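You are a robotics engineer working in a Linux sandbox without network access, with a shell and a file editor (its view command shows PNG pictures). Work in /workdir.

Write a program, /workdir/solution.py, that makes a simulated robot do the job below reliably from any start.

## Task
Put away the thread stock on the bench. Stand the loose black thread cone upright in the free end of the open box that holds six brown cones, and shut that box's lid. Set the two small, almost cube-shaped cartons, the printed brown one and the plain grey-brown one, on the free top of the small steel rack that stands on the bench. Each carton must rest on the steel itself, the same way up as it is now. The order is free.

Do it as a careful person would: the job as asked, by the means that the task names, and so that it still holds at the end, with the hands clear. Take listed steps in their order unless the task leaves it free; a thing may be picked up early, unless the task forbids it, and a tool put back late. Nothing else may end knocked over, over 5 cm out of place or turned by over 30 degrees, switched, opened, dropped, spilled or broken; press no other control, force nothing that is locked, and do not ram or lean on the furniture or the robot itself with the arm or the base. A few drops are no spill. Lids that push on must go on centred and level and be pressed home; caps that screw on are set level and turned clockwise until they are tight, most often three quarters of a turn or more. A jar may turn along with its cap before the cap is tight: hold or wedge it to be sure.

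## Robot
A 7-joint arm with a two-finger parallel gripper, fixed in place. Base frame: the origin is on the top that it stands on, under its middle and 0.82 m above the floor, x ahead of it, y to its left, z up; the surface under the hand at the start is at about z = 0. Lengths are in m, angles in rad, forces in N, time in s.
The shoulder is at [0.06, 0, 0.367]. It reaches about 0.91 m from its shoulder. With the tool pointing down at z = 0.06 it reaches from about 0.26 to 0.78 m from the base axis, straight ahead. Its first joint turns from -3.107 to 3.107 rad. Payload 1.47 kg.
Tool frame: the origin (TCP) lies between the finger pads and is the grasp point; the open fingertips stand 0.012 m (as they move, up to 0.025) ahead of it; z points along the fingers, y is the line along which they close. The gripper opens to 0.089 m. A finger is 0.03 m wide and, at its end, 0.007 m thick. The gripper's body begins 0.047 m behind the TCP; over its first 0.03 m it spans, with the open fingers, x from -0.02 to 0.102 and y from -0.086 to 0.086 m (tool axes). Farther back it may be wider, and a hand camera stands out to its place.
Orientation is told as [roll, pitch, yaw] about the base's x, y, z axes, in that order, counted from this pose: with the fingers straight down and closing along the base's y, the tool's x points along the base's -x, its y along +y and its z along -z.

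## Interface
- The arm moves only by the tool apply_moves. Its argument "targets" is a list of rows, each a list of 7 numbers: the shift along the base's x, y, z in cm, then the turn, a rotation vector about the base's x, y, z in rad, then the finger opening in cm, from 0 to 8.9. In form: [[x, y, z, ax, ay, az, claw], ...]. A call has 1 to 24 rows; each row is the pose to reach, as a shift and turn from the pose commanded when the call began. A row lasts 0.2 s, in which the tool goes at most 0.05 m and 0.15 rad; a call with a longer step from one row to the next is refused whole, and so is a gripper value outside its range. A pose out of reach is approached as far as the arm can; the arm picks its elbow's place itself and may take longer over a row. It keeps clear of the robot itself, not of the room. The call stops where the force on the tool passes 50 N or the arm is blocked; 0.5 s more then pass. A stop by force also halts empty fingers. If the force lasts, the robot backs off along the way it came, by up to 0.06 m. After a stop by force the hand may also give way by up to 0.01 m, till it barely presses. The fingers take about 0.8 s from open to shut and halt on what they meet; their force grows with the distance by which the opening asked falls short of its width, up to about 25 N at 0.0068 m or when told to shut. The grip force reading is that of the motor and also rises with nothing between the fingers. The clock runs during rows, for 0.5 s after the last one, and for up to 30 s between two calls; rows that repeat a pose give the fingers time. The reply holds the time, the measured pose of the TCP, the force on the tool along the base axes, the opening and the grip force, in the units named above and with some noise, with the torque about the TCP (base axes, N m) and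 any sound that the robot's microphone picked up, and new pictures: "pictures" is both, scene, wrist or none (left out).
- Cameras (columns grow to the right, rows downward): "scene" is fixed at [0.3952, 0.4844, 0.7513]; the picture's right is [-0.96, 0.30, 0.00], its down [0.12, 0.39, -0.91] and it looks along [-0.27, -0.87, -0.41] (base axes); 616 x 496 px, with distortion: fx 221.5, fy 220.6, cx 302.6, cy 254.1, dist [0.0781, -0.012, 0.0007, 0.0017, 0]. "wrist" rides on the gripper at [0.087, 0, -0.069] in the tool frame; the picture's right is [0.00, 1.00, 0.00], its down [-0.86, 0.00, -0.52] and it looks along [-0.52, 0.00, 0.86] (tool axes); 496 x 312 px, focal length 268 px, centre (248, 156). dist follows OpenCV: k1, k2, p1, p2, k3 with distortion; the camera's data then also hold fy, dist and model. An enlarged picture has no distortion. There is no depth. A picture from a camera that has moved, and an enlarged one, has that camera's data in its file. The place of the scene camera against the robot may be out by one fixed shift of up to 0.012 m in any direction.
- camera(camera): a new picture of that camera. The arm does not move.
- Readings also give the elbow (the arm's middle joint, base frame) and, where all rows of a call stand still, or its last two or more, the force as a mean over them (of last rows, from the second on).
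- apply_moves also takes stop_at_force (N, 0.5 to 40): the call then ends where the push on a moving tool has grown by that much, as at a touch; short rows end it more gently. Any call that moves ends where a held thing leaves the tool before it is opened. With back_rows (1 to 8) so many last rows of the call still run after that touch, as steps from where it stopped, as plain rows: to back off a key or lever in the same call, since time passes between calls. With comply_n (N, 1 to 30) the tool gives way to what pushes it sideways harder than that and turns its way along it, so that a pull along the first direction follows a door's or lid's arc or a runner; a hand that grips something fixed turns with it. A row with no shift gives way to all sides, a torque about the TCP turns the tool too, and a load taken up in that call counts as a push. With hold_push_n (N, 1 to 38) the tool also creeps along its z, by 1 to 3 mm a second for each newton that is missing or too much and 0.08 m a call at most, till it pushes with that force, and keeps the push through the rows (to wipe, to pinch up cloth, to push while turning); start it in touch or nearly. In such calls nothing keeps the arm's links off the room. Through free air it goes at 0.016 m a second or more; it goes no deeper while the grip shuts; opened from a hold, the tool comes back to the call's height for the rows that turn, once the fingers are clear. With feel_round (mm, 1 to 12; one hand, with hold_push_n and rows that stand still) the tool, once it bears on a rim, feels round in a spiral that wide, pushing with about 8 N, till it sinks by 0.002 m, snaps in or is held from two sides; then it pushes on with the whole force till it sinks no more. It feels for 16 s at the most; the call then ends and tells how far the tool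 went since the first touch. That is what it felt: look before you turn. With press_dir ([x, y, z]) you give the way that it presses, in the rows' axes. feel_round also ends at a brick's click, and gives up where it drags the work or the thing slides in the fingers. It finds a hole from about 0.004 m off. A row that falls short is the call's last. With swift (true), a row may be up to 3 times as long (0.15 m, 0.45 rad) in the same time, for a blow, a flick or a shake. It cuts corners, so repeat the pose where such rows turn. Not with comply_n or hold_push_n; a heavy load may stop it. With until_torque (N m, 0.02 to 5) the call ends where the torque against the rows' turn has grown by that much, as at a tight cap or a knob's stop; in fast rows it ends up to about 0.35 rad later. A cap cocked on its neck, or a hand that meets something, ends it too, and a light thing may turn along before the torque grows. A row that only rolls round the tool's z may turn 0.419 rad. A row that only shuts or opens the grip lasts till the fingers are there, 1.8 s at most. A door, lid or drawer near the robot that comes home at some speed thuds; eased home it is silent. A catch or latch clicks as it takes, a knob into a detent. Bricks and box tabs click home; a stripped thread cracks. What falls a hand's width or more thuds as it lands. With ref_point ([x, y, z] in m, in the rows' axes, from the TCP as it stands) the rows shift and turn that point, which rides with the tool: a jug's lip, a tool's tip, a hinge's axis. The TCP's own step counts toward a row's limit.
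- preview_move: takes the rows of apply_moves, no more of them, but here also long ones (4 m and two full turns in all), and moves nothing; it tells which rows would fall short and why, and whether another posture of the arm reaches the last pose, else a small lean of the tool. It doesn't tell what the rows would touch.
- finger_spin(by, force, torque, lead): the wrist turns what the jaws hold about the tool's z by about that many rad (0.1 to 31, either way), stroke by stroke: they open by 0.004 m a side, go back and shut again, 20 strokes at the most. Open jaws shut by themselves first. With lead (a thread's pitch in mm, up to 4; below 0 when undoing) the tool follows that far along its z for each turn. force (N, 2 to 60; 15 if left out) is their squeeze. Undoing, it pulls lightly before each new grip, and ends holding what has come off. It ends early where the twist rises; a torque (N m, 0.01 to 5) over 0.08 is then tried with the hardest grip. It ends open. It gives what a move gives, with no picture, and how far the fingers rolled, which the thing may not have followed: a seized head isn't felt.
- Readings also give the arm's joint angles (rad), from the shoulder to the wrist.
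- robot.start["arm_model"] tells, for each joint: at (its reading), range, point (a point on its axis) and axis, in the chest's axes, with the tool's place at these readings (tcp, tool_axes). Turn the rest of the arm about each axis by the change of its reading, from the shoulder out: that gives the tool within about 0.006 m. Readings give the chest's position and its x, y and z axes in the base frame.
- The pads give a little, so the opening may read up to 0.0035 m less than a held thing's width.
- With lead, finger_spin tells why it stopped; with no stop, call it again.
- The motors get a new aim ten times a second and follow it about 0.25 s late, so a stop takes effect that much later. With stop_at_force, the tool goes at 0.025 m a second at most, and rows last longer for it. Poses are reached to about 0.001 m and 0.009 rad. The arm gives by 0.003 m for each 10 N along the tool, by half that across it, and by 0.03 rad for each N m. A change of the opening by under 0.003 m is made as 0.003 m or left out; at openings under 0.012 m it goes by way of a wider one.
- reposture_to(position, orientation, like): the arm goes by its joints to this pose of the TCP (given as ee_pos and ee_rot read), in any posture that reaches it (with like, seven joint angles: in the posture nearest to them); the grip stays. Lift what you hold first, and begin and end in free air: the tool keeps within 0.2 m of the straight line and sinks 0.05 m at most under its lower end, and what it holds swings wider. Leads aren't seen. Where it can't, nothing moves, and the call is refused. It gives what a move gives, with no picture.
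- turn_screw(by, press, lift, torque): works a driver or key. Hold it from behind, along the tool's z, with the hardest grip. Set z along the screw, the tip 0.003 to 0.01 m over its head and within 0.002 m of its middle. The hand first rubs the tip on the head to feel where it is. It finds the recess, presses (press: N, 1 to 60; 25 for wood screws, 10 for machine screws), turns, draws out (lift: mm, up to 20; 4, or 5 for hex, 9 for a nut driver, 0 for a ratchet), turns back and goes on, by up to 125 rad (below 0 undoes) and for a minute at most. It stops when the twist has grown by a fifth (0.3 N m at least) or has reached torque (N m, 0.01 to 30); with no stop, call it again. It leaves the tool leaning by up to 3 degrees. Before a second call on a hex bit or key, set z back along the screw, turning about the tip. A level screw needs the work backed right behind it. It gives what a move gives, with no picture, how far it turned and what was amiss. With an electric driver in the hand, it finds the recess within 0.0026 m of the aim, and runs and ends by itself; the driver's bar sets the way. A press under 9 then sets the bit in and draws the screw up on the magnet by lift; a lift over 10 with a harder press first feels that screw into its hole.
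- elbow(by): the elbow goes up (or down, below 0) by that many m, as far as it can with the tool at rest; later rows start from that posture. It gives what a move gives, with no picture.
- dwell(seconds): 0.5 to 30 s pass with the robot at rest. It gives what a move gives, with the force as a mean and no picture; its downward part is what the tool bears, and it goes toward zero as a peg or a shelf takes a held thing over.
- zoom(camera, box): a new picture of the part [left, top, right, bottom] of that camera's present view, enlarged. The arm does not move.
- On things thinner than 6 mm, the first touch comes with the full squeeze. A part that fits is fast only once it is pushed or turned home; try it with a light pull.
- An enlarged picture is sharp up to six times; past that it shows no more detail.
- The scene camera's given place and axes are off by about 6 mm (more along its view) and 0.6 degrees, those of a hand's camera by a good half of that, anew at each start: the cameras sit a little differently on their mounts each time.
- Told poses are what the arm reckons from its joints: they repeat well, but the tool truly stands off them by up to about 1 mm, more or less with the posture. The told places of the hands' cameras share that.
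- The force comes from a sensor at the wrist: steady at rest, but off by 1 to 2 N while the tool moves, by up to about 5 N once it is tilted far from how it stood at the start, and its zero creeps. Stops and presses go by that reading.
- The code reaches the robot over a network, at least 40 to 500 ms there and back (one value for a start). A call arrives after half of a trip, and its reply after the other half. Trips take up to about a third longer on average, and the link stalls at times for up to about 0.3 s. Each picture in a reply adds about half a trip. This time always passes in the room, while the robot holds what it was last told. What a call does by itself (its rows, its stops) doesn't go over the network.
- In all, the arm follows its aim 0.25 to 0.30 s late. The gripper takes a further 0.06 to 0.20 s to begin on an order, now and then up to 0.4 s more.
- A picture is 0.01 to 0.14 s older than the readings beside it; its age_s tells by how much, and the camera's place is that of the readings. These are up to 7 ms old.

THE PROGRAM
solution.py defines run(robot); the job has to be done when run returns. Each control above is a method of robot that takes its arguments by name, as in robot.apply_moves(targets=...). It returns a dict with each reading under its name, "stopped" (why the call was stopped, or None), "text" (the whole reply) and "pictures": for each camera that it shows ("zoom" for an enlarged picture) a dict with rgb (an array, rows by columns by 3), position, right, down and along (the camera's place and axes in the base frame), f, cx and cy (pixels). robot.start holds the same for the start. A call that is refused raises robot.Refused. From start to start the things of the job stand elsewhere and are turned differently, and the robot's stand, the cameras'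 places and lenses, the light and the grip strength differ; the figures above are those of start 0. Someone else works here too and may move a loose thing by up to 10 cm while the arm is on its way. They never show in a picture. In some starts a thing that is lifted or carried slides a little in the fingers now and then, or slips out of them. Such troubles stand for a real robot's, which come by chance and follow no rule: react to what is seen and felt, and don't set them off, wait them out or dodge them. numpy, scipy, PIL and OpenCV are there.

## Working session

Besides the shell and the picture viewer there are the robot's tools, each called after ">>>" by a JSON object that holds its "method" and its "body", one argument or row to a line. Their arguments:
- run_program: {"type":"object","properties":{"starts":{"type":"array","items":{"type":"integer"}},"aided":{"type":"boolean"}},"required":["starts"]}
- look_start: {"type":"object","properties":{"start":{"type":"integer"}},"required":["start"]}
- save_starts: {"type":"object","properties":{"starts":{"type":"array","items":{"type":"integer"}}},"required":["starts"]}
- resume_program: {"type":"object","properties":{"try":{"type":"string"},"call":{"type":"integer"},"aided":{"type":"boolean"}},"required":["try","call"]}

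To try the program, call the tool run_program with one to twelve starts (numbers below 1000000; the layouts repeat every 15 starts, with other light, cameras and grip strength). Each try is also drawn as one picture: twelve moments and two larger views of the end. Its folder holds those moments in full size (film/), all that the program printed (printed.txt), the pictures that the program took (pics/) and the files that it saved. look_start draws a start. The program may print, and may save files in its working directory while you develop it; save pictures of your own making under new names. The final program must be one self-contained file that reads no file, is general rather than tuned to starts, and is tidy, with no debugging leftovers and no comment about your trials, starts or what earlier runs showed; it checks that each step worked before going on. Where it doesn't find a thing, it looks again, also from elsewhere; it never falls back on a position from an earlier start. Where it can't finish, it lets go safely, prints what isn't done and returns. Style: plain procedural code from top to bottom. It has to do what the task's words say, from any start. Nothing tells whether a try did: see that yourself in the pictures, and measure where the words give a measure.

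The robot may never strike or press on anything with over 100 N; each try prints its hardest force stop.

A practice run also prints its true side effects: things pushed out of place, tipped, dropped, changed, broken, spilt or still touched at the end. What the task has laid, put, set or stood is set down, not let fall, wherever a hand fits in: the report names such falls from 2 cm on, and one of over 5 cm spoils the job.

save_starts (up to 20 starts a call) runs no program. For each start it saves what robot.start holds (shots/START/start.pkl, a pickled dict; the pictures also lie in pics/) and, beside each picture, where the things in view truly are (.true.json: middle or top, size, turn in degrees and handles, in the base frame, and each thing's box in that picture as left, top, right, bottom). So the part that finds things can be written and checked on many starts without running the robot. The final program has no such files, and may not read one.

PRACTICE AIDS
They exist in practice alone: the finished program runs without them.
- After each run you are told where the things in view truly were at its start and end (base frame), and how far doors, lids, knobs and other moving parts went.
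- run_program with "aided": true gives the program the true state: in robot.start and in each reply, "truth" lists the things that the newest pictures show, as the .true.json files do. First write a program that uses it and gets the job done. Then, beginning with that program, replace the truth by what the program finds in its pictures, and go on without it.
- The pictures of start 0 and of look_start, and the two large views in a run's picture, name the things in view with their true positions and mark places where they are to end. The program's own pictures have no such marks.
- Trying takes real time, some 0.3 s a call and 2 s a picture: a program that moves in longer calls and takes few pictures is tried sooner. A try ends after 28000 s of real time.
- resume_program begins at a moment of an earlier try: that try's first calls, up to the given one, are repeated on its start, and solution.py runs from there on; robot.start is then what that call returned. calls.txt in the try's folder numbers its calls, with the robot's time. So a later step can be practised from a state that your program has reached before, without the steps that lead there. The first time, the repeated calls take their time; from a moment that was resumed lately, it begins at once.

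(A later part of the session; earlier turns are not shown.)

>>> {"method": "run_program", "body": {
  "starts": [101,106,112,60,43,62,113,114,115,116,117,111],
  "aided": true
}}

```text
start 101: the program ran to its end; ended at 1067 s after 427 calls; force stops 0; side effects: none; picture: runs/039_start101/film.png
truly, at the start (base frame, m): thread cone middle [0.55, -0.12, 0.042], turned 90.0 degrees; rack box 4 top [0.48, -0.27, 0.003], turned 90.0 degrees; lid middle [0.48, -0.337, 0.154], turned to 105.0 degrees (shut 0.0, open 130.0); Sitarvik thread box middle [0.161, -0.218, 0.05], turned 176.0 degrees; bench rack shelf top [0.112, -0.49, 0.27], turned 90.0 degrees; grey thread box middle [0.04, -0.22, 0.043], turned 90.0 degrees; lid middle [-0.046, -0.49, 0.366], turned to -0.0 degrees (shut 0.0, open 130.0); Sitarvik box of orange thread middle [-0.041, -0.49, 0.318], turned -180.0 degrees; lid middle [-0.265, -0.49, 0.366], turned to -0.0 degrees (shut 0.0, open 130.0); Sitarvik box of blue thread middle [-0.26, -0.49, 0.318], turned -180.0 degrees
truly, at the end (base frame, m): lid middle [0.48, -0.265, 0.096], turned to -0.0 degrees (shut 0.0, open 130.0); Sitarvik thread box middle [0.121, -0.531, 0.32], turned 89.0 degrees; bench rack shelf top [0.112, -0.49, 0.27], turned 90.0 degrees; grey thread box middle [0.12, -0.407, 0.313], turned 0.0 degrees; lid middle [-0.046, -0.49, 0.366], turned to -0.0 degrees (shut 0.0, open 130.0); thread cone middle [-0.064, -0.39, 0.318], turned -143.0 degrees; Sitarvik box of orange thread middle [-0.041, -0.49, 0.318], turned -180.0 degrees; lid middle [-0.265, -0.49, 0.366], turned to -0.0 degrees (shut 0.0, open 130.0); Sitarvik box of blue thread middle [-0.26, -0.49, 0.318], turned -180.0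 degrees
truly, parts that move: lid turns from 0 (shut) to 130 (open) degrees: 105 at the start, -0 to 105 on the way, -0 at the end; lid turns from 0 (shut) to 130 (open) degrees: -0 at the start, -0 to -0 on the way, -0 at the end; lid turns from 0 (shut) to 130 (open) degrees: -0 at the start, -0 to -0 on the way, -0 at the end; lid turns from 0 (shut) to 130 (open) degrees: 105 at the start, -0 to 105 on the way, -0 at the end; lid turns from 0 (shut) to 130 (open) degrees: -0 at the start, -0 to -0 on the way, -0 at the end; lid turns from 0 (shut) to 130 (open) degrees: -0 at the start, -0 to -0 on the way, -0 at the end; sample drawer slides from 0 (shut) to 320 (open) mm: 0 at the start, 0 to 0 on the way, 0 at the end; lid turns from 0 (shut) to 130 (open) degrees: -0 at the start, -0 to -0 on the way, -0 at the end
black cone: the black cone is not between the fingers
black cone: the black cone is not between the fingers
black cone: the black cone does not stand where it should
black cone: the black cone is not between the fingers
plain grey carton: the arm fell short
The job is done.

start 106: the program ran to its end; ended at 378 s after 150 calls; force stops 0; side effects: none; picture: runs/039_start106/film.png
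truly, at the start (base frame, m): thread cone middle [0.6, -0.12, 0.042], turned 90.0 degrees; rack box 4 top [0.53, -0.27, 0.003], turned 90.0 degrees; lid middle [0.53, -0.337, 0.154], turned to 105.0 degrees (shut 0.0, open 130.0); Sitarvik thread box middle [0.196, -0.233, 0.05], turned 5.0 degrees; bench rack shelf top [0.162, -0.49, 0.27], turned 90.0 degrees; grey thread box middle [0.072, -0.22, 0.043], turned 90.0 degrees; thread cone middle [-0.014, -0.39, 0.318], turned -143.0 degrees; lid middle [0.004, -0.49, 0.366], turned to -0.0 degrees (shut 0.0, open 130.0); Sitarvik box of orange thread middle [0.009, -0.49, 0.318], turned -180.0 degrees
truly, at the end (base frame, m): lid middle [0.53, -0.265, 0.096], turned to -0.0 degrees (shut 0.0, open 130.0); Sitarvik thread box middle [0.171, -0.528, 0.32], turned 89.0 degrees; bench rack shelf top [0.162, -0.49, 0.27], turned 90.0 degrees; grey thread box middle [0.171, -0.407, 0.313], turned 179.0 degrees; lid middle [0.004, -0.49, 0.366], turned to -0.0 degrees (shut 0.0, open 130.0); thread cone middle [-0.014, -0.39, 0.318], turned -143.0 degrees; Sitarvik box of orange thread middle [0.009, -0.49, 0.318], turned -180.0 degrees; lid middle [-0.215, -0.49, 0.366], turned to -0.0 degrees (shut 0.0, open 130.0); Sitarvik box of blue thread middle [-0.21, -0.49, 0.318], turned -180.0 degrees
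truly, parts that move: lid turns from 0 (shut) to 130 (open) degrees: 105 at the start, -0 to 105 on the way, -0 at the end; lid turns from 0 (shut) to 130 (open) degrees: -0 at the start, -0 to -0 on the way, -0 at the end; lid turns from 0 (shut) to 130 (open) degrees: -0 at the start, -0 to -0 on the way, -0 at the end; lid turns from 0 (shut) to 130 (open) degrees: 105 at the start, -0 to 105 on the way, -0 at the end; lid turns from 0 (shut) to 130 (open) degrees: -0 at the start, -0 to -0 on the way, -0 at the end; lid turns from 0 (shut) to 130 (open) degrees: -0 at the start, -0 to -0 on the way, -0 at the end; lid turns from 0 (shut) to 130 (open) degrees: -0 at the start, -0 to -0 on the way, -0 at the end
The job is done.

start 112: the program ran to its end; ended at 455 s after 177 calls; force stops 0; side effects: none; picture: runs/039_start112/film.png
truly, at the start (base frame, m): thread cone middle [0.12, 0.25, 0.042], turned 180.0 degrees; rack box 4 top [0.27, 0.18, 0.003], turned 180.0 degrees; lid middle [0.337, 0.18, 0.154], turned to 105.0 degrees (shut 0.0, open 130.0); Sitarvik thread box middle [0.224, -0.097, 0.05], turned 74.0 degrees; bench rack shelf top [0.49, -0.188, 0.27], turned 180.0 degrees; grey thread box middle [0.21, -0.24, 0.043], turned 171.0 degrees
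truly, at the end (base frame, m): lid middle [0.265, 0.18, 0.096], turned to -0.0 degrees (shut 0.0, open 130.0); Sitarvik thread box middle [0.407, -0.18, 0.32], turned -1.0 degrees; bench rack shelf top [0.49, -0.188, 0.27], turned 180.0 degrees; grey thread box middle [0.529, -0.177, 0.313], turned 90.0 degrees; lid middle [0.49, -0.347, 0.366], turned to -0.0 degrees (shut 0.0, open 130.0); Sitarvik box of orange thread middle [0.49, -0.341, 0.318], turned -90.0 degrees; lid middle [0.49, -0.566, 0.366], turned to -0.0 degrees (shut 0.0, open 130.0); Sitarvik box of blue thread middle [0.49, -0.56, 0.318], turned -90.0 degrees
truly, parts that move: lid turns from 0 (shut) to 130 (open) degrees: 105 at the start, -0 to 105 on the way, -0 at the end; lid turns from 0 (shut) to 130 (open) degrees: 105 at the start, -0 to 105 on the way, -0 at the end; lid turns from 0 (shut) to 130 (open) degrees: -0 at the start, -0 to -0 on the way, -0 at the end; lid turns from 0 (shut) to 130 (open) degrees: -0 at the start, -0 to -0 on the way, -0 at the end; lid turns from 0 (shut) to 130 (open) degrees: -0 at the start, -0 to -0 on the way, -0 at the end; lid turns from 0 (shut) to 130 (open) degrees: -0 at the start, -0 to -0 on the way, -0 at the end; lid turns from 0 (shut) to 130 (open) degrees: -0 at the start, -0 to -0 on the way, -0 at the end; lid turns from 0 (shut) to 130 (open) degrees: -0 at the start, -0 to -0 on the way, -0 at the end
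The job is done.

start 60: the program ran to its end; ended at 793 s after 341 calls; force stops 0; side effects: none; picture: runs/039_start60/film.png
truly, at the start (base frame, m): thread cone middle [0.55, -0.12, 0.042], turned 90.0 degrees; rack box 4 top [0.48, -0.27, 0.003], turned 90.0 degrees; lid middle [0.48, -0.337, 0.154], turned to 105.0 degrees (shut 0.0, open 130.0); Sitarvik thread box middle [0.163, -0.221, 0.05], turned 41.0 degrees; bench rack shelf top [0.112, -0.49, 0.27], turned 90.0 degrees; grey thread box middle [0.04, -0.22, 0.043], turned 90.0 degrees; lid middle [-0.046, -0.49, 0.366], turned to -0.0 degrees (shut 0.0, open 130.0); Sitarvik box of orange thread middle [-0.041, -0.49, 0.318], turned -180.0 degrees; Sitarvik box of blue thread middle [-0.26, -0.49, 0.318], turned -180.0 degrees
truly, at the end (base frame, m): lid middle [0.48, -0.265, 0.096], turned to -0.0 degrees (shut 0.0, open 130.0); Sitarvik thread box middle [0.122, -0.53, 0.32], turned 90.0 degrees; bench rack shelf top [0.112, -0.49, 0.27], turned 90.0 degrees; grey thread box middle [0.12, -0.408, 0.313], turned -1.0 degrees; lid middle [-0.046, -0.49, 0.366], turned to -0.0 degrees (shut 0.0, open 130.0); Sitarvik box of orange thread middle [-0.041, -0.49, 0.318], turned -180.0 degrees; Sitarvik box of blue thread middle [-0.26, -0.49, 0.318], turned -180.0 degrees
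truly, parts that move: lid turns from 0 (shut) to 130 (open) degrees: 105 at the start, -0 to 105 on the way, -0 at the end; lid turns from 0 (shut) to 130 (open) degrees: -0 at the start, -0 to -0 on the way, -0 at the end; lid turns from 0 (shut) to 130 (open) degrees: -0 at the start, -0 to -0 on the way, -0 at the end; lid turns from 0 (shut) to 130 (open) degrees: 105 at the start, -0 to 105 on the way, -0 at the end; lid turns from 0 (shut) to 130 (open) degrees: -0 at the start, -0 to -0 on the way, -0 at the end; lid turns from 0 (shut) to 130 (open) degrees: -0 at the start, -0 to -0 on the way, -0 at the end; lid turns from 0 (shut) to 130 (open) degrees: -0 at the start, -0 to -0 on the way, -0 at the end; sample drawer slides from 0 (shut) to 320 (open) mm: 0 at the start, 0 to 0 on the way, 0 at the end
printed brown carton: the printed brown carton is not between the fingers
printed brown carton: the printed brown carton is not between the fingers
printed brown carton: the printed brown carton is not between the fingers
plain grey carton: the plain grey carton is not between the fingers
plain grey carton: the plain grey carton is not between the fingers
plain grey carton: the plain grey carton is not between the fingers
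The job is done.

start 43: the program ran to its end; ended at 536 s after 193 calls; force stops 0; side effects: none; picture: runs/039_start43/film.png
truly, at the start (base frame, m): thread cone middle [0.6, -0.12, 0.042], turned 90.0 degrees; rack box 4 top [0.53, -0.27, 0.003], turned 90.0 degrees; lid middle [0.53, -0.337, 0.154], turned to 105.0 degrees (shut 0.0, open 130.0); Sitarvik thread box middle [0.198, -0.224, 0.05], turned 6.0 degrees; bench rack shelf top [0.162, -0.49, 0.27], turned 90.0 degrees; grey thread box middle [0.09, -0.22, 0.043], turned 90.0 degrees; thread cone middle [0.53, -0.295, 0.048], turned -122.0 degrees; thread cone middle [0.53, -0.247, 0.048], turned -85.0 degrees
truly, at the end (base frame, m): lid middle [0.53, -0.265, 0.096], turned to -0.0 degrees (shut 0.0, open 130.0); Sitarvik thread box middle [0.173, -0.53, 0.32], turned 90.0 degrees; bench rack shelf top [0.162, -0.49, 0.27], turned 90.0 degrees; grey thread box middle [0.172, -0.408, 0.313], turned 180.0 degrees; lid middle [0.004, -0.49, 0.366], turned to -0.0 degrees (shut 0.0, open 130.0); thread cone middle [-0.014, -0.39, 0.318], turned -143.0 degrees; Sitarvik box of orange thread middle [0.009, -0.49, 0.318], turned -180.0 degrees; lid middle [-0.215, -0.49, 0.366], turned to -0.0 degrees (shut 0.0, open 130.0); Sitarvik box of blue thread middle [-0.21, -0.49, 0.318], turned -180.0 degrees
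truly, parts that move: lid turns from 0 (shut) to 130 (open) degrees: 105 at the start, -0 to 105 on the way, -0 at the end; lid turns from 0 (shut) to 130 (open) degrees: 105 at the start, -0 to 105 on the way, -0 at the end; lid turns from 0 (shut) to 130 (open) degrees: -0 at the start, -0 to -0 on the way, -0 at the end; lid turns from 0 (shut) to 130 (open) degrees: -0 at the start, -0 to -0 on the way, -0 at the end; sample drawer slides from 0 (shut) to 320 (open) mm: 0 at the start, 0 to 0 on the way, 0 at the end; lid turns from 0 (shut) to 130 (open) degrees: -0 at the start, -0 to -0 on the way, -0 at the end; lid turns from 0 (shut) to 130 (open) degrees: -0 at the start, -0 to -0 on the way, -0 at the end; stationery drawer slides from 0 (shut) to 320 (open) mm: 0 at the start, 0 to 0 on the way, 0 at the end
black cone: the black cone does not stand where it should
The job is done.

start 62: the program ran to its end; ended at 549 s after 250 calls; force stops 0; side effects: none; picture: runs/039_start62/film.png
truly, at the start (base frame, m): thread cone middle [0.55, -0.12, 0.042], turned 90.0 degrees; lid middle [0.48, -0.337, 0.154], turned to 105.0 degrees (shut 0.0, open 130.0); Sitarvik thread box middle [0.183, -0.22, 0.05], turned 102.0 degrees; bench rack shelf top [0.112, -0.49, 0.27], turned 90.0 degrees; grey thread box middle [0.04, -0.22, 0.043], turned 90.0 degrees
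truly, at the end (base frame, m): lid middle [0.48, -0.265, 0.096], turned to -0.0 degrees (shut 0.0, open 130.0); Sitarvik thread box middle [0.123, -0.53, 0.32], turned 90.0 degrees; bench rack shelf top [0.112, -0.49, 0.27], turned 90.0 degrees; grey thread box middle [0.118, -0.407, 0.313], turned 0.0 degrees; lid middle [-0.046, -0.49, 0.366], turned to -0.0 degrees (shut 0.0, open 130.0); thread cone middle [-0.064, -0.39, 0.318], turned -143.0 degrees; Sitarvik box of orange thread middle [-0.041, -0.49, 0.318], turned -180.0 degrees; lid middle [-0.265, -0.49, 0.366], turned to -0.0 degrees (shut 0.0, open 130.0); Sitarvik box of blue thread middle [-0.26, -0.49, 0.318], turned -180.0 degrees
truly, parts that move: lid turns from 0 (shut) to 130 (open) degrees: 105 at the start, -0 to 105 on the way, -0 at the end; lid turns from 0 (shut) to 130 (open) degrees: 105 at the start, -0 to 105 on the way, -0 at the end; lid turns from 0 (shut) to 130 (open) degrees: -0 at the start, -0 to -0 on the way, -0 at the end; lid turns from 0 (shut) to 130 (open) degrees: -0 at the start, -0 to -0 on the way, -0 at the end; lid turns from 0 (shut) to 130 (open) degrees: -0 at the start, -0 to -0 on the way, -0 at the end; lid turns from 0 (shut) to 130 (open) degrees: -0 at the start, -0 to -0 on the way, -0 at the end; sample drawer slides from 0 (shut) to 320 (open) mm: 0 at the start, 0 to 0 on the way, 0 at the end; lid turns from 0 (shut) to 130 (open) degrees: 105 at the start, 105 to 105 on the way, 105 at the end
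plain grey carton: the arm fell short
The job is done.

start 113: the program ran to its end; ended at 1225 s after 465 calls; force stops 0; side effects: none; picture: runs/039_start113/film.png
truly, at the start (base frame, m): thread cone middle [0.55, -0.12, 0.042], turned 90.0 degrees; rack box 4 top [0.48, -0.27, 0.003], turned 90.0 degrees; lid middle [0.48, -0.337, 0.154], turned to 105.0 degrees (shut 0.0, open 130.0); Sitarvik thread box middle [0.219, -0.211, 0.05], turned 171.0 degrees; bench rack shelf top [0.112, -0.49, 0.27], turned 90.0 degrees; grey thread box middle [0.056, -0.222, 0.043], turned 139.0 degrees
truly, at the end (base frame, m): lid middle [0.48, -0.265, 0.096], turned to -0.0 degrees (shut 0.0, open 130.0); Sitarvik thread box middle [0.123, -0.53, 0.32], turned 90.0 degrees; bench rack shelf top [0.112, -0.49, 0.27], turned 90.0 degrees; grey thread box middle [0.12, -0.408, 0.313], turned -180.0 degrees; lid middle [-0.046, -0.49, 0.366], turned to -0.0 degrees (shut 0.0, open 130.0); Sitarvik box of orange thread middle [-0.041, -0.49, 0.318], turned -180.0 degrees
truly, parts that move: lid turns from 0 (shut) to 130 (open) degrees: 105 at the start, -0 to 105 on the way, -0 at the end; lid turns from 0 (shut) to 130 (open) degrees: 105 at the start, -0 to 105 on the way, -0 at the end; lid turns from 0 (shut) to 130 (open) degrees: -0 at the start, -0 to -0 on the way, -0 at the end; lid turns from 0 (shut) to 130 (open) degrees: -0 at the start, -0 to -0 on the way, -0 at the end; lid turns from 0 (shut) to 130 (open) degrees: -0 at the start, -0 to -0 on the way, -0 at the end; lid turns from 0 (shut) to 130 (open) degrees: -0 at the start, -0 to -0 on the way, -0 at the end; lid turns from 0 (shut) to 130 (open) degrees: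 -0 at the start, -0 to -0 on the way, -0 at the end; lid turns from 0 (shut) to 130 (open) degrees: -0 at the start, -0 to -0 on the way, -0 at the end
black cone: the black cone is not between the fingers
black cone: the black cone is not between the fingers
black cone: the black cone is not between the fingers
plain grey carton: stopped in row 10: the arm was blocked (arm near the robot's body); the commanded pose is now the measured one
plain grey carton: stopped in row 14: the arm was blocked (arm near the robot's body); the commanded pose is now the measured one
The job is done.

start 114: the program ran to its end; ended at 559 s after 250 calls; force stops 0; side effects: none; picture: runs/039_start114/film.png
truly, at the start (base frame, m): thread cone middle [0.55, -0.12, 0.042], turned 90.0 degrees; rack box 4 top [0.48, -0.27, 0.003], turned 90.0 degrees; lid middle [0.48, -0.337, 0.154], turned to 105.0 degrees (shut 0.0, open 130.0); Sitarvik thread box middle [0.17, -0.224, 0.05], turned -71.0 degrees; bench rack shelf top [0.112, -0.49, 0.27], turned 90.0 degrees; grey thread box middle [0.021, -0.219, 0.043], turned 110.0 degrees
truly, at the end (base frame, m): lid middle [0.48, -0.265, 0.096], turned to -0.0 degrees (shut 0.0, open 130.0); Sitarvik thread box middle [0.122, -0.53, 0.32], turned -90.0 degrees; bench rack shelf top [0.112, -0.49, 0.27], turned 90.0 degrees; grey thread box middle [0.124, -0.408, 0.313], turned 0.0 degrees; lid middle [-0.046, -0.49, 0.366], turned to -0.0 degrees (shut 0.0, open 130.0); Sitarvik box of orange thread middle [-0.041, -0.49, 0.318], turned -180.0 degrees; Sitarvik box of blue thread middle [-0.26, -0.49, 0.318], turned -180.0 degrees
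truly, parts that move: lid turns from 0 (shut) to 130 (open) degrees: 105 at the start, -0 to 105 on the way, -0 at the end; lid turns from 0 (shut) to 130 (open) degrees: 105 at the start, -0 to 105 on the way, -0 at the end; lid turns from 0 (shut) to 130 (open) degrees: -0 at the start, -0 to -0 on the way, -0 at the end; lid turns from 0 (shut) to 130 (open) degrees: -0 at the start, -0 to -0 on the way, -0 at the end; lid turns from 0 (shut) to 130 (open) degrees: -0 at the start, -0 to -0 on the way, -0 at the end; lid turns from 0 (shut) to 130 (open) degrees: -0 at the start, -0 to -0 on the way, -0 at the end; lid turns from 0 (shut) to 130 (open) degrees: -0 at the start, -0 to -0 on the way, -0 at the end
black cone: the black cone does not stand where it should
The job is done.

start 115: the program ran to its end; ended at 2203 s after 1033 calls; force stops 0; side effects: heap box u1 tipped; picture: runs/039_start115/film.png
truly, at the start (base frame, m): thread cone middle [0.55, -0.12, 0.042], turned 90.0 degrees; rack box 4 top [0.48, -0.27, 0.003], turned 90.0 degrees; lid middle [0.48, -0.337, 0.154], turned to 105.0 degrees (shut 0.0, open 130.0); Sitarvik thread box middle [0.155, -0.23, 0.05], turned -25.0 degrees; bench rack shelf top [0.112, -0.49, 0.27], turned 90.0 degrees; grey thread box middle [0.014, -0.217, 0.043], turned -4.0 degrees; lid middle [-0.046, -0.49, 0.366], turned to -0.0 degrees (shut 0.0, open 130.0); thread cone middle [-0.064, -0.39, 0.318], turned -143.0 degrees; Sitarvik box of orange thread middle [-0.041, -0.49, 0.318], turned -180.0 degrees
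truly, at the end (base frame, m): lid middle [0.482, -0.265, 0.096], turned to -0.0 degrees (shut 0.0, open 130.0); Sitarvik thread box middle [0.271, -0.296, 0.062], turned -27.0 degrees; bench rack shelf top [0.112, -0.49, 0.27], turned 90.0 degrees; grey thread box middle [0.122, -0.532, 0.313], turned 0.0 degrees; lid middle [-0.046, -0.49, 0.366], turned to -0.0 degrees (shut 0.0, open 130.0); Sitarvik box of orange thread middle [-0.041, -0.49, 0.318], turned -180.0 degrees; lid middle [-0.265, -0.49, 0.366], turned to -0.0 degrees (shut 0.0, open 130.0); Sitarvik box of blue thread middle [-0.26, -0.49, 0.318], turned -180.0 degrees
truly, parts that move: lid turns from 0 (shut) to 130 (open) degrees: 105 at the start, -0 to 105 on the way, -0 at the end; lid turns from 0 (shut) to 130 (open) degrees: -0 at the start, -0 to -0 on the way, -0 at the end; lid turns from 0 (shut) to 130 (open) degrees: -0 at the start, -0 to -0 on the way, -0 at the end; lid turns from 0 (shut) to 130 (open) degrees: 105 at the start, -0 to 105 on the way, -0 at the end; lid turns from 0 (shut) to 130 (open) degrees: -0 at the start, -0 to -0 on the way, -0 at the end; lid turns from 0 (shut) to 130 (open) degrees: -0 at the start, -0 to -0 on the way, -0 at the end; lid turns from 0 (shut) to 130 (open) degrees: -0 at the start, -0 to -0 on the way, -0 at the end; sample drawer slides from 0 (shut) to 320 (open) mm: 0 at the start, 0 to 0 on the way, 0 at the end
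expected height
black cone: the black cone is not between the fingers
black cone: the black cone is not between the fingers
black cone: the black cone is not between the fingers
printed brown carton: the printed brown carton is not between the fingers
printed brown carton: the printed brown carton was not found
printed brown carton: the printed brown carton was not found
printed brown carton: the printed brown carton was not found
printed brown carton: the printed brown carton was not found
printed brown carton: the printed brown carton was not found
printed brown carton: the printed brown carton was not found
printed brown carton: the printed brown carton was not found
printed brown carton: the printed brown carton was not found
printed brown carton: the printed brown carton was not found
plain grey carton: the plain grey carton is not between the fingers
Not done: printed brown carton

start 116: the program ran to its end; ended at 532 s after 245 calls; force stops 0; side effects: none; picture: runs/039_start116/film.png
truly, at the start (base frame, m): thread cone middle [0.55, -0.12, 0.042], turned 90.0 degrees; rack box 4 top [0.48, -0.27, 0.003], turned 90.0 degrees; lid middle [0.48, -0.337, 0.154], turned to 105.0 degrees (shut 0.0, open 130.0); Sitarvik thread box middle [0.161, -0.218, 0.05], turned 176.0 degrees; bench rack shelf top [0.112, -0.49, 0.27], turned 90.0 degrees; grey thread box middle [0.04, -0.22, 0.043], turned 90.0 degrees
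truly, at the end (base frame, m): lid middle [0.48, -0.265, 0.096], turned to -0.0 degrees (shut 0.0, open 130.0); Sitarvik thread box middle [0.126, -0.53, 0.32], turned 90.0 degrees; bench rack shelf top [0.112, -0.49, 0.27], turned 90.0 degrees; grey thread box middle [0.122, -0.407, 0.313], turned 180.0 degrees; lid middle [-0.046, -0.49, 0.366], turned to -0.0 degrees (shut 0.0, open 130.0); thread cone middle [-0.064, -0.39, 0.318], turned -143.0 degrees; Sitarvik box of orange thread middle [-0.041, -0.49, 0.318], turned -180.0 degrees; lid middle [-0.265, -0.49, 0.366], turned to -0.0 degrees (shut 0.0, open 130.0); Sitarvik box of blue thread middle [-0.26, -0.49, 0.318], turned -180.0 degrees
truly, parts that move: lid turns from 0 (shut) to 130 (open) degrees: 105 at the start, -0 to 105 on the way, -0 at the end; lid turns from 0 (shut) to 130 (open) degrees: 105 at the start, -0 to 105 on the way, -0 at the end; lid turns from 0 (shut) to 130 (open) degrees: -0 at the start, -0 to -0 on the way, -0 at the end; lid turns from 0 (shut) to 130 (open) degrees: -0 at the start, -0 to -0 on the way, -0 at the end; lid turns from 0 (shut) to 130 (open) degrees: -0 at the start, -0 to -0 on the way, -0 at the end; sample drawer slides from 0 (shut) to 320 (open) mm: 0 at the start, 0 to 0 on the way, 0 at the end; lid turns from 0 (shut) to 130 (open) degrees: -0 at the start, -0 to -0 on the way, -0 at the end; stationery drawer slides from 0 (shut) to 320 (open) mm: 0 at the start, 0 to 0 on the way, 0 at the end
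printed brown carton: the printed brown carton is not between the fingers
The job is done.

start 117: the program ran to its end; ended at 760 s after 320 calls; force stops 0; side effects: none; picture: runs/039_start117/film.png
truly, at the start (base frame, m): thread cone middle [0.5, -0.12, 0.042], turned 90.0 degrees; lid middle [0.43, -0.337, 0.154], turned to 105.0 degrees (shut 0.0, open 130.0); Sitarvik thread box middle [0.16, -0.22, 0.05], turned 90.0 degrees; bench rack shelf top [0.062, -0.49, 0.27], turned 90.0 degrees; grey thread box middle [0.004, -0.205, 0.043], turned 133.0 degrees
truly, at the end (base frame, m): lid middle [0.43, -0.265, 0.096], turned to -0.0 degrees (shut 0.0, open 130.0); Sitarvik thread box middle [0.073, -0.529, 0.32], turned 90.0 degrees; bench rack shelf top [0.062, -0.49, 0.27], turned 90.0 degrees; grey thread box middle [0.069, -0.407, 0.313], turned 180.0 degrees; lid middle [-0.096, -0.49, 0.366], turned to -0.0 degrees (shut 0.0, open 130.0); thread cone middle [-0.114, -0.39, 0.318], turned -143.0 degrees; Sitarvik box of orange thread middle [-0.091, -0.49, 0.318], turned -180.0 degrees; lid middle [-0.315, -0.49, 0.366], turned to -0.0 degrees (shut 0.0, open 130.0); Sitarvik box of blue thread middle [-0.31, -0.49, 0.318], turned -180.0 degrees
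truly, parts that move: lid turns from 0 (shut) to 130 (open) degrees: 105 at the start, -0 to 105 on the way, -0 at the end; lid turns from 0 (shut) to 130 (open) degrees: 105 at the start, -0 to 105 on the way, -0 at the end; lid turns from 0 (shut) to 130 (open) degrees: -0 at the start, -0 to -0 on the way, -0 at the end; lid turns from 0 (shut) to 130 (open) degrees: -0 at the start, -0 to -0 on the way, -0 at the end; lid turns from 0 (shut) to 130 (open) degrees: -0 at the start, -0 to -0 on the way, -0 at the end; lid turns from 0 (shut) to 130 (open) degrees: -0 at the start, -0 to -0 on the way, -0 at the end
black cone: the black cone is not between the fingers
printed brown carton: the printed brown carton is not between the fingers
printed brown carton: the printed brown carton is not between the fingers
The job is done.

start 111: the program ran to its end; ended at 487 s after 172 calls; force stops 0; side effects: none; picture: runs/039_start111/film.png
truly, at the start (base frame, m): thread cone middle [0.12, 0.75, 0.042], turned 180.0 degrees; lid middle [0.337, 0.68, 0.154], turned to 105.0 degrees (shut 0.0, open 130.0); Sitarvik thread box middle [0.22, 0.41, 0.05], turned 180.0 degrees; bench rack shelf top [0.49, 0.312, 0.27], turned 180.0 degrees; grey thread box middle [0.201, 0.278, 0.043], turned 8.0 degrees; thread cone middle [0.39, 0.136, 0.318], turned -53.0 degrees; thread cone middle [0.39, 0.184, 0.318], turned -90.0 degrees; lid middle [0.49, 0.153, 0.366], turned to -0.0 degrees (shut 0.0, open 130.0); Sitarvik box of orange thread middle [0.49, 0.159, 0.318], turned -90.0 degrees; thread cone middle [0.39, -0.083, 0.318], turned -53.0 degrees; lid middle [0.49, -0.066, 0.366], turned to -0.0 degrees (shut 0.0, open 130.0); Sitarvik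 box of blue thread middle [0.49, -0.06, 0.318], turned -90.0 degrees; lid middle [0.492, -0.04, 0.195], turned to -0.0 degrees (shut 0.0, open 130.0); lid middle [0.215, 0.0, 0.116], turned to -0.0 degrees (shut 0.0, open 130.0)
truly, at the end (base frame, m): lid middle [0.265, 0.68, 0.096], turned to -0.0 degrees (shut 0.0, open 130.0); Sitarvik thread box middle [0.528, 0.323, 0.32], turned 180.0 degrees; bench rack shelf top [0.49, 0.312, 0.27], turned 180.0 degrees; grey thread box middle [0.407, 0.327, 0.313], turned 90.0 degrees; lid middle [0.49, 0.153, 0.366], turned to -0.0 degrees (shut 0.0, open 130.0); thread cone middle [0.39, 0.136, 0.318], turned -53.0 degrees; Sitarvik box of orange thread middle [0.49, 0.159, 0.318], turned -90.0 degrees; lid middle [0.49, -0.066, 0.366], turned to -0.0 degrees (shut 0.0, open 130.0); Sitarvik box of blue thread middle [0.49, -0.06, 0.318], turned -90.0 degrees
truly, parts that move: lid turns from 0 (shut) to 130 (open) degrees: 105 at the start, 105 to 105 on the way, 105 at the end; lid turns from 0 (shut) to 130 (open) degrees: -0 at the start, -0 to -0 on the way, -0 at the end; lid turns from 0 (shut) to 130 (open) degrees: -0 at the start, -0 to -0 on the way, -0 at the end; lid turns from 0 (shut) to 130 (open) degrees: -0 at the start, -0 to -0 on the way, -0 at the end; lid turns from 0 (shut) to 130 (open) degrees: -0 at the start, -0 to -0 on the way, -0 at the end; lid turns from 0 (shut) to 130 (open) degrees: -0 at the start, -0 to -0 on the way, -0 at the end; lid turns from 0 (shut) to 130 (open) degrees: 105 at the start, -0 to 105 on the way, -0 at the end; sample drawer slides from 0 (shut) to 320 (open) mm: 0 at the start, 0 to 0 on the way, 0 at the end
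plain grey carton: it does not stand where it should
The job is done.
```

```bash
cd /workdir; cmp <(cat dev/main.py dev/tail.py) solution.py && echo same; for s in 101 62; do echo == $s; grep -n -B14 "^plain grey carton: the arm fell short" runs/039_start$s/log.txt | cut -c1-250; done
```

```text
same
== 101
543-> route (0.4s) (np.float64(0.463), [0.014, 0.014, 0.03, 0.014, 0.03, 0.03])
544-  [358] t=894.6 pos=[0.1206, -0.5292, 0.4635] rot=[-0.002, 0.0, -0.004] F=[-0.2, 1.2, 0.2] w=0.0883 g=0.0 J=[-1.386, 0.208, -0.084, 1.393, 0.017, 1.539, 1.677]  
545-  [359] t=896.5 pos=[0.1077, -0.4167, 0.4626] rot=[-0.003, 0.0, -0.002] F=[-0.3, 1.5, 0.0] w=0.0883 g=0.1 J=[-1.349, -0.197, -0.094, 1.862, -0.019, 1.473, 1.703]  
546-  [360] t=899.2 pos=[0.2213, -0.3334, 0.3198] rot=[0.002, 0.004, 0.792] F=[-0.3, 1.2, -0.1] w=0.0883 g=0.2 J=[-1.176, -0.325, 0.054, 2.389, 0.016, 1.077, 1.216]  
547-  [361] t=902.0 pos=[0.2863, -0.2263, 0.1752] rot=[-0.004, -0.006, 1.587] F=[-0.4, 1.4, 0.1] w=0.0883 g=0.0 J=[-0.906, -0.211, 0.126, 2.765, 0.058, 0.588, 0.724]  
548-  [362] t=903.5 pos=[0.279, -0.2185, 0.1746] rot=[-0.002, 0.003, 1.585] F=[-0.2, 1.2, -0.1] w=0.0883 g=0.1 J=[-0.902, -0.25, 0.129, 2.805, 0.056, 0.583, 0.731]  
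549-  [363] t=909.0 pos=[0.1759, -0.2189, 0.1748] rot=[-0.002, 0.001, 1.585] F=[-0.2, 1.4, 0.1] w=0.0883 g=0.1 J=[-1.077, -0.51, -0.01, 3.005, -0.007, 0.642, 0.476]  
550-  [364] t=915.7 pos=[0.0694, -0.2189, 0.1749] rot=[0.002, 0.002, 1.594] F=[-0.2, 1.4, 0.1] w=0.0883 g=0.0 J=[-0.51, -1.436, -1.241, 2.979, -1.225, 1.491, 0.885]  
551-  [365] t=918.4 pos=[0.039, -0.2191, 0.175] rot=[0.005, 0.0, 1.585] F=[0.1, 1.4, -0.1] w=0.0883 g=0.0 J=[-0.52, -1.803, -1.309, 2.955, -1.36, 1.85, 0.848]  
552-  [366] t=919.5 pos=[0.0388, -0.2191, 0.1751] rot=[0.007, 0.0, 1.585] F=[-0.1, 1.2, 0.1] w=0.0883 g=0.1 J=[-0.52, -1.801, -1.309, 2.955, -1.36, 1.85, 0.848]  
553-> confirm_outline (0.7s) ({'score': 0.7744283676147461, 'top': array([ 0.0394, -0.2203,  0.081 ]), 'angle': np.float64(-1.5748032179352085)}, array([ 0.0005, -0.0015,  0.    ]))
554-  [367] t=922.5 pos=[0.0395, -0.2193, 0.1566] rot=[0.003, 0.0, 1.576] F=[-0.1, 1.2, 0.1] w=0.0883 g=0.1 J=[-0.532, -1.937, -1.426, 2.971, -1.496, 1.958, 0.85]  
555-  [368] t=924.0 pos=[0.0393, -0.2195, 0.1543] rot=[0.003, 0.0, 1.576] F=[-0.2, 1.1, 0.0] w=0.0883 g=0.0 J=[-0.539, -1.934, -1.438, 2.974, -1.506, 1.953, 0.845]  
556-  [369] t=925.2 pos=[0.0393, -0.2198, 0.1521] rot=[0.003, 0.0, 1.576] F=[-0.1, 1.2, 0.1] w=0.0883 g=0.1 J=[-0.543, -1.932, -1.45, 2.974, -1.518, 1.95, 0.841]  
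557:plain grey carton: the arm fell short
== 62
275-  [184] t=401.0 pos=[0.1088, -0.4169, 0.4657] rot=[0.0, -0.005, -3.14] F=[0.3, 0.2, -0.4] w=0.0881 g=0.1 J=[-1.306, -0.192, -0.129, 1.847, -0.03, 1.485, -1.431]  
276-  [185] t=403.5 pos=[0.2211, -0.3334, 0.3514] rot=[-0.003, 0.0, 2.37] F=[0.4, 0.3, -0.3] w=0.0881 g=0.1 J=[-1.297, -0.354, 0.155, 2.321, 0.061, 1.173, -0.403]  
277-  [186] t=405.9 pos=[0.2859, -0.2269, 0.2349] rot=[0.002, 0.002, 1.609] F=[0.2, -0.1, -0.1] w=0.0881 g=0.0 J=[-1.276, -0.426, 0.497, 2.693, 0.264, 0.845, 0.539]  
278-  [187] t=407.3 pos=[0.2858, -0.227, 0.2346] rot=[0.004, 0.002, 1.609] F=[0.2, 0.1, -0.5] w=0.0881 g=0.0 J=[-0.768, -0.377, -0.017, 2.698, -0.014, 0.82, 0.756]  
279-  [188] t=408.6 pos=[0.2791, -0.2196, 0.2349] rot=[0.004, 0.002, 1.611] F=[0.3, 0.0, -0.5] w=0.0881 g=0.1 J=[-0.77, -0.415, -0.016, 2.73, -0.012, 0.829, 0.756]  
280-  [189] t=410.0 pos=[0.2786, -0.2199, 0.1756] rot=[-0.008, -0.002, 1.602] F=[0.1, 0.1, -0.1] w=0.0881 g=0.1 J=[-0.764, -0.25, -0.03, 2.803, 0.002, 0.585, 0.745]  
281-  [190] t=415.1 pos=[0.174, -0.22, 0.1747] rot=[-0.003, -0.005, 1.602] F=[0.2, 0.4, -0.1] w=0.0881 g=0.0 J=[-0.949, -0.508, -0.187, 2.998, -0.14, 0.653, 0.539]  
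282-  [191] t=421.4 pos=[0.0653, -0.2197, 0.1752] rot=[-0.005, 0.002, 1.602] F=[0.1, 0.2, -0.2] w=0.0881 g=0.0 J=[-0.515, -1.485, -1.257, 2.974, -1.246, 1.532, 0.864]  
283-  [192] t=423.6 pos=[0.0386, -0.2201, 0.1749] rot=[0.004, 0.007, 1.611] F=[0.2, 0.4, -0.3] w=0.0881 g=0.2 J=[-0.538, -1.772, -1.307, 2.958, -1.354, 1.815, 0.81]  
284-  [193] t=424.4 pos=[0.0387, -0.22, 0.1748] rot=[0.003, 0.005, 1.611] F=[0.2, 0.3, -0.1] w=0.0881 g=0.0 J=[-0.536, -1.772, -1.307, 2.958, -1.354, 1.815, 0.812]  
285-> confirm_outline (0.7s) ({'score': 0.7648166418075562, 'top': array([ 0.0404, -0.2205,  0.081 ]), 'angle': np.float64(-1.5660765716752367)}, array([ 0.0015, -0.0005,  0.    ]))
286-  [194] t=427.0 pos=[0.0393, -0.2207, 0.1552] rot=[0.0, -0.004, 1.592] F=[-0.1, 0.4, -0.4] w=0.0881 g=0.1 J=[-0.539, -1.874, -1.426, 2.965, -1.48, 1.897, 0.827]  
287-  [195] t=428.0 pos=[0.0392, -0.2206, 0.1542] rot=[0.0, -0.004, 1.592] F=[-0.1, 0.3, -0.2] w=0.0881 g=0.0 J=[-0.541, -1.873, -1.431, 2.967, -1.485, 1.894, 0.826]  
288-  [196] t=429.1 pos=[0.0392, -0.2207, 0.1542] rot=[0.0, -0.004, 1.592] F=[0.0, 0.3, -0.3] w=0.0881 g=0.1 J=[-0.541, -1.873, -1.431, 2.967, -1.485, 1.894, 0.826]  
289:plain grey carton: the arm fell short
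```

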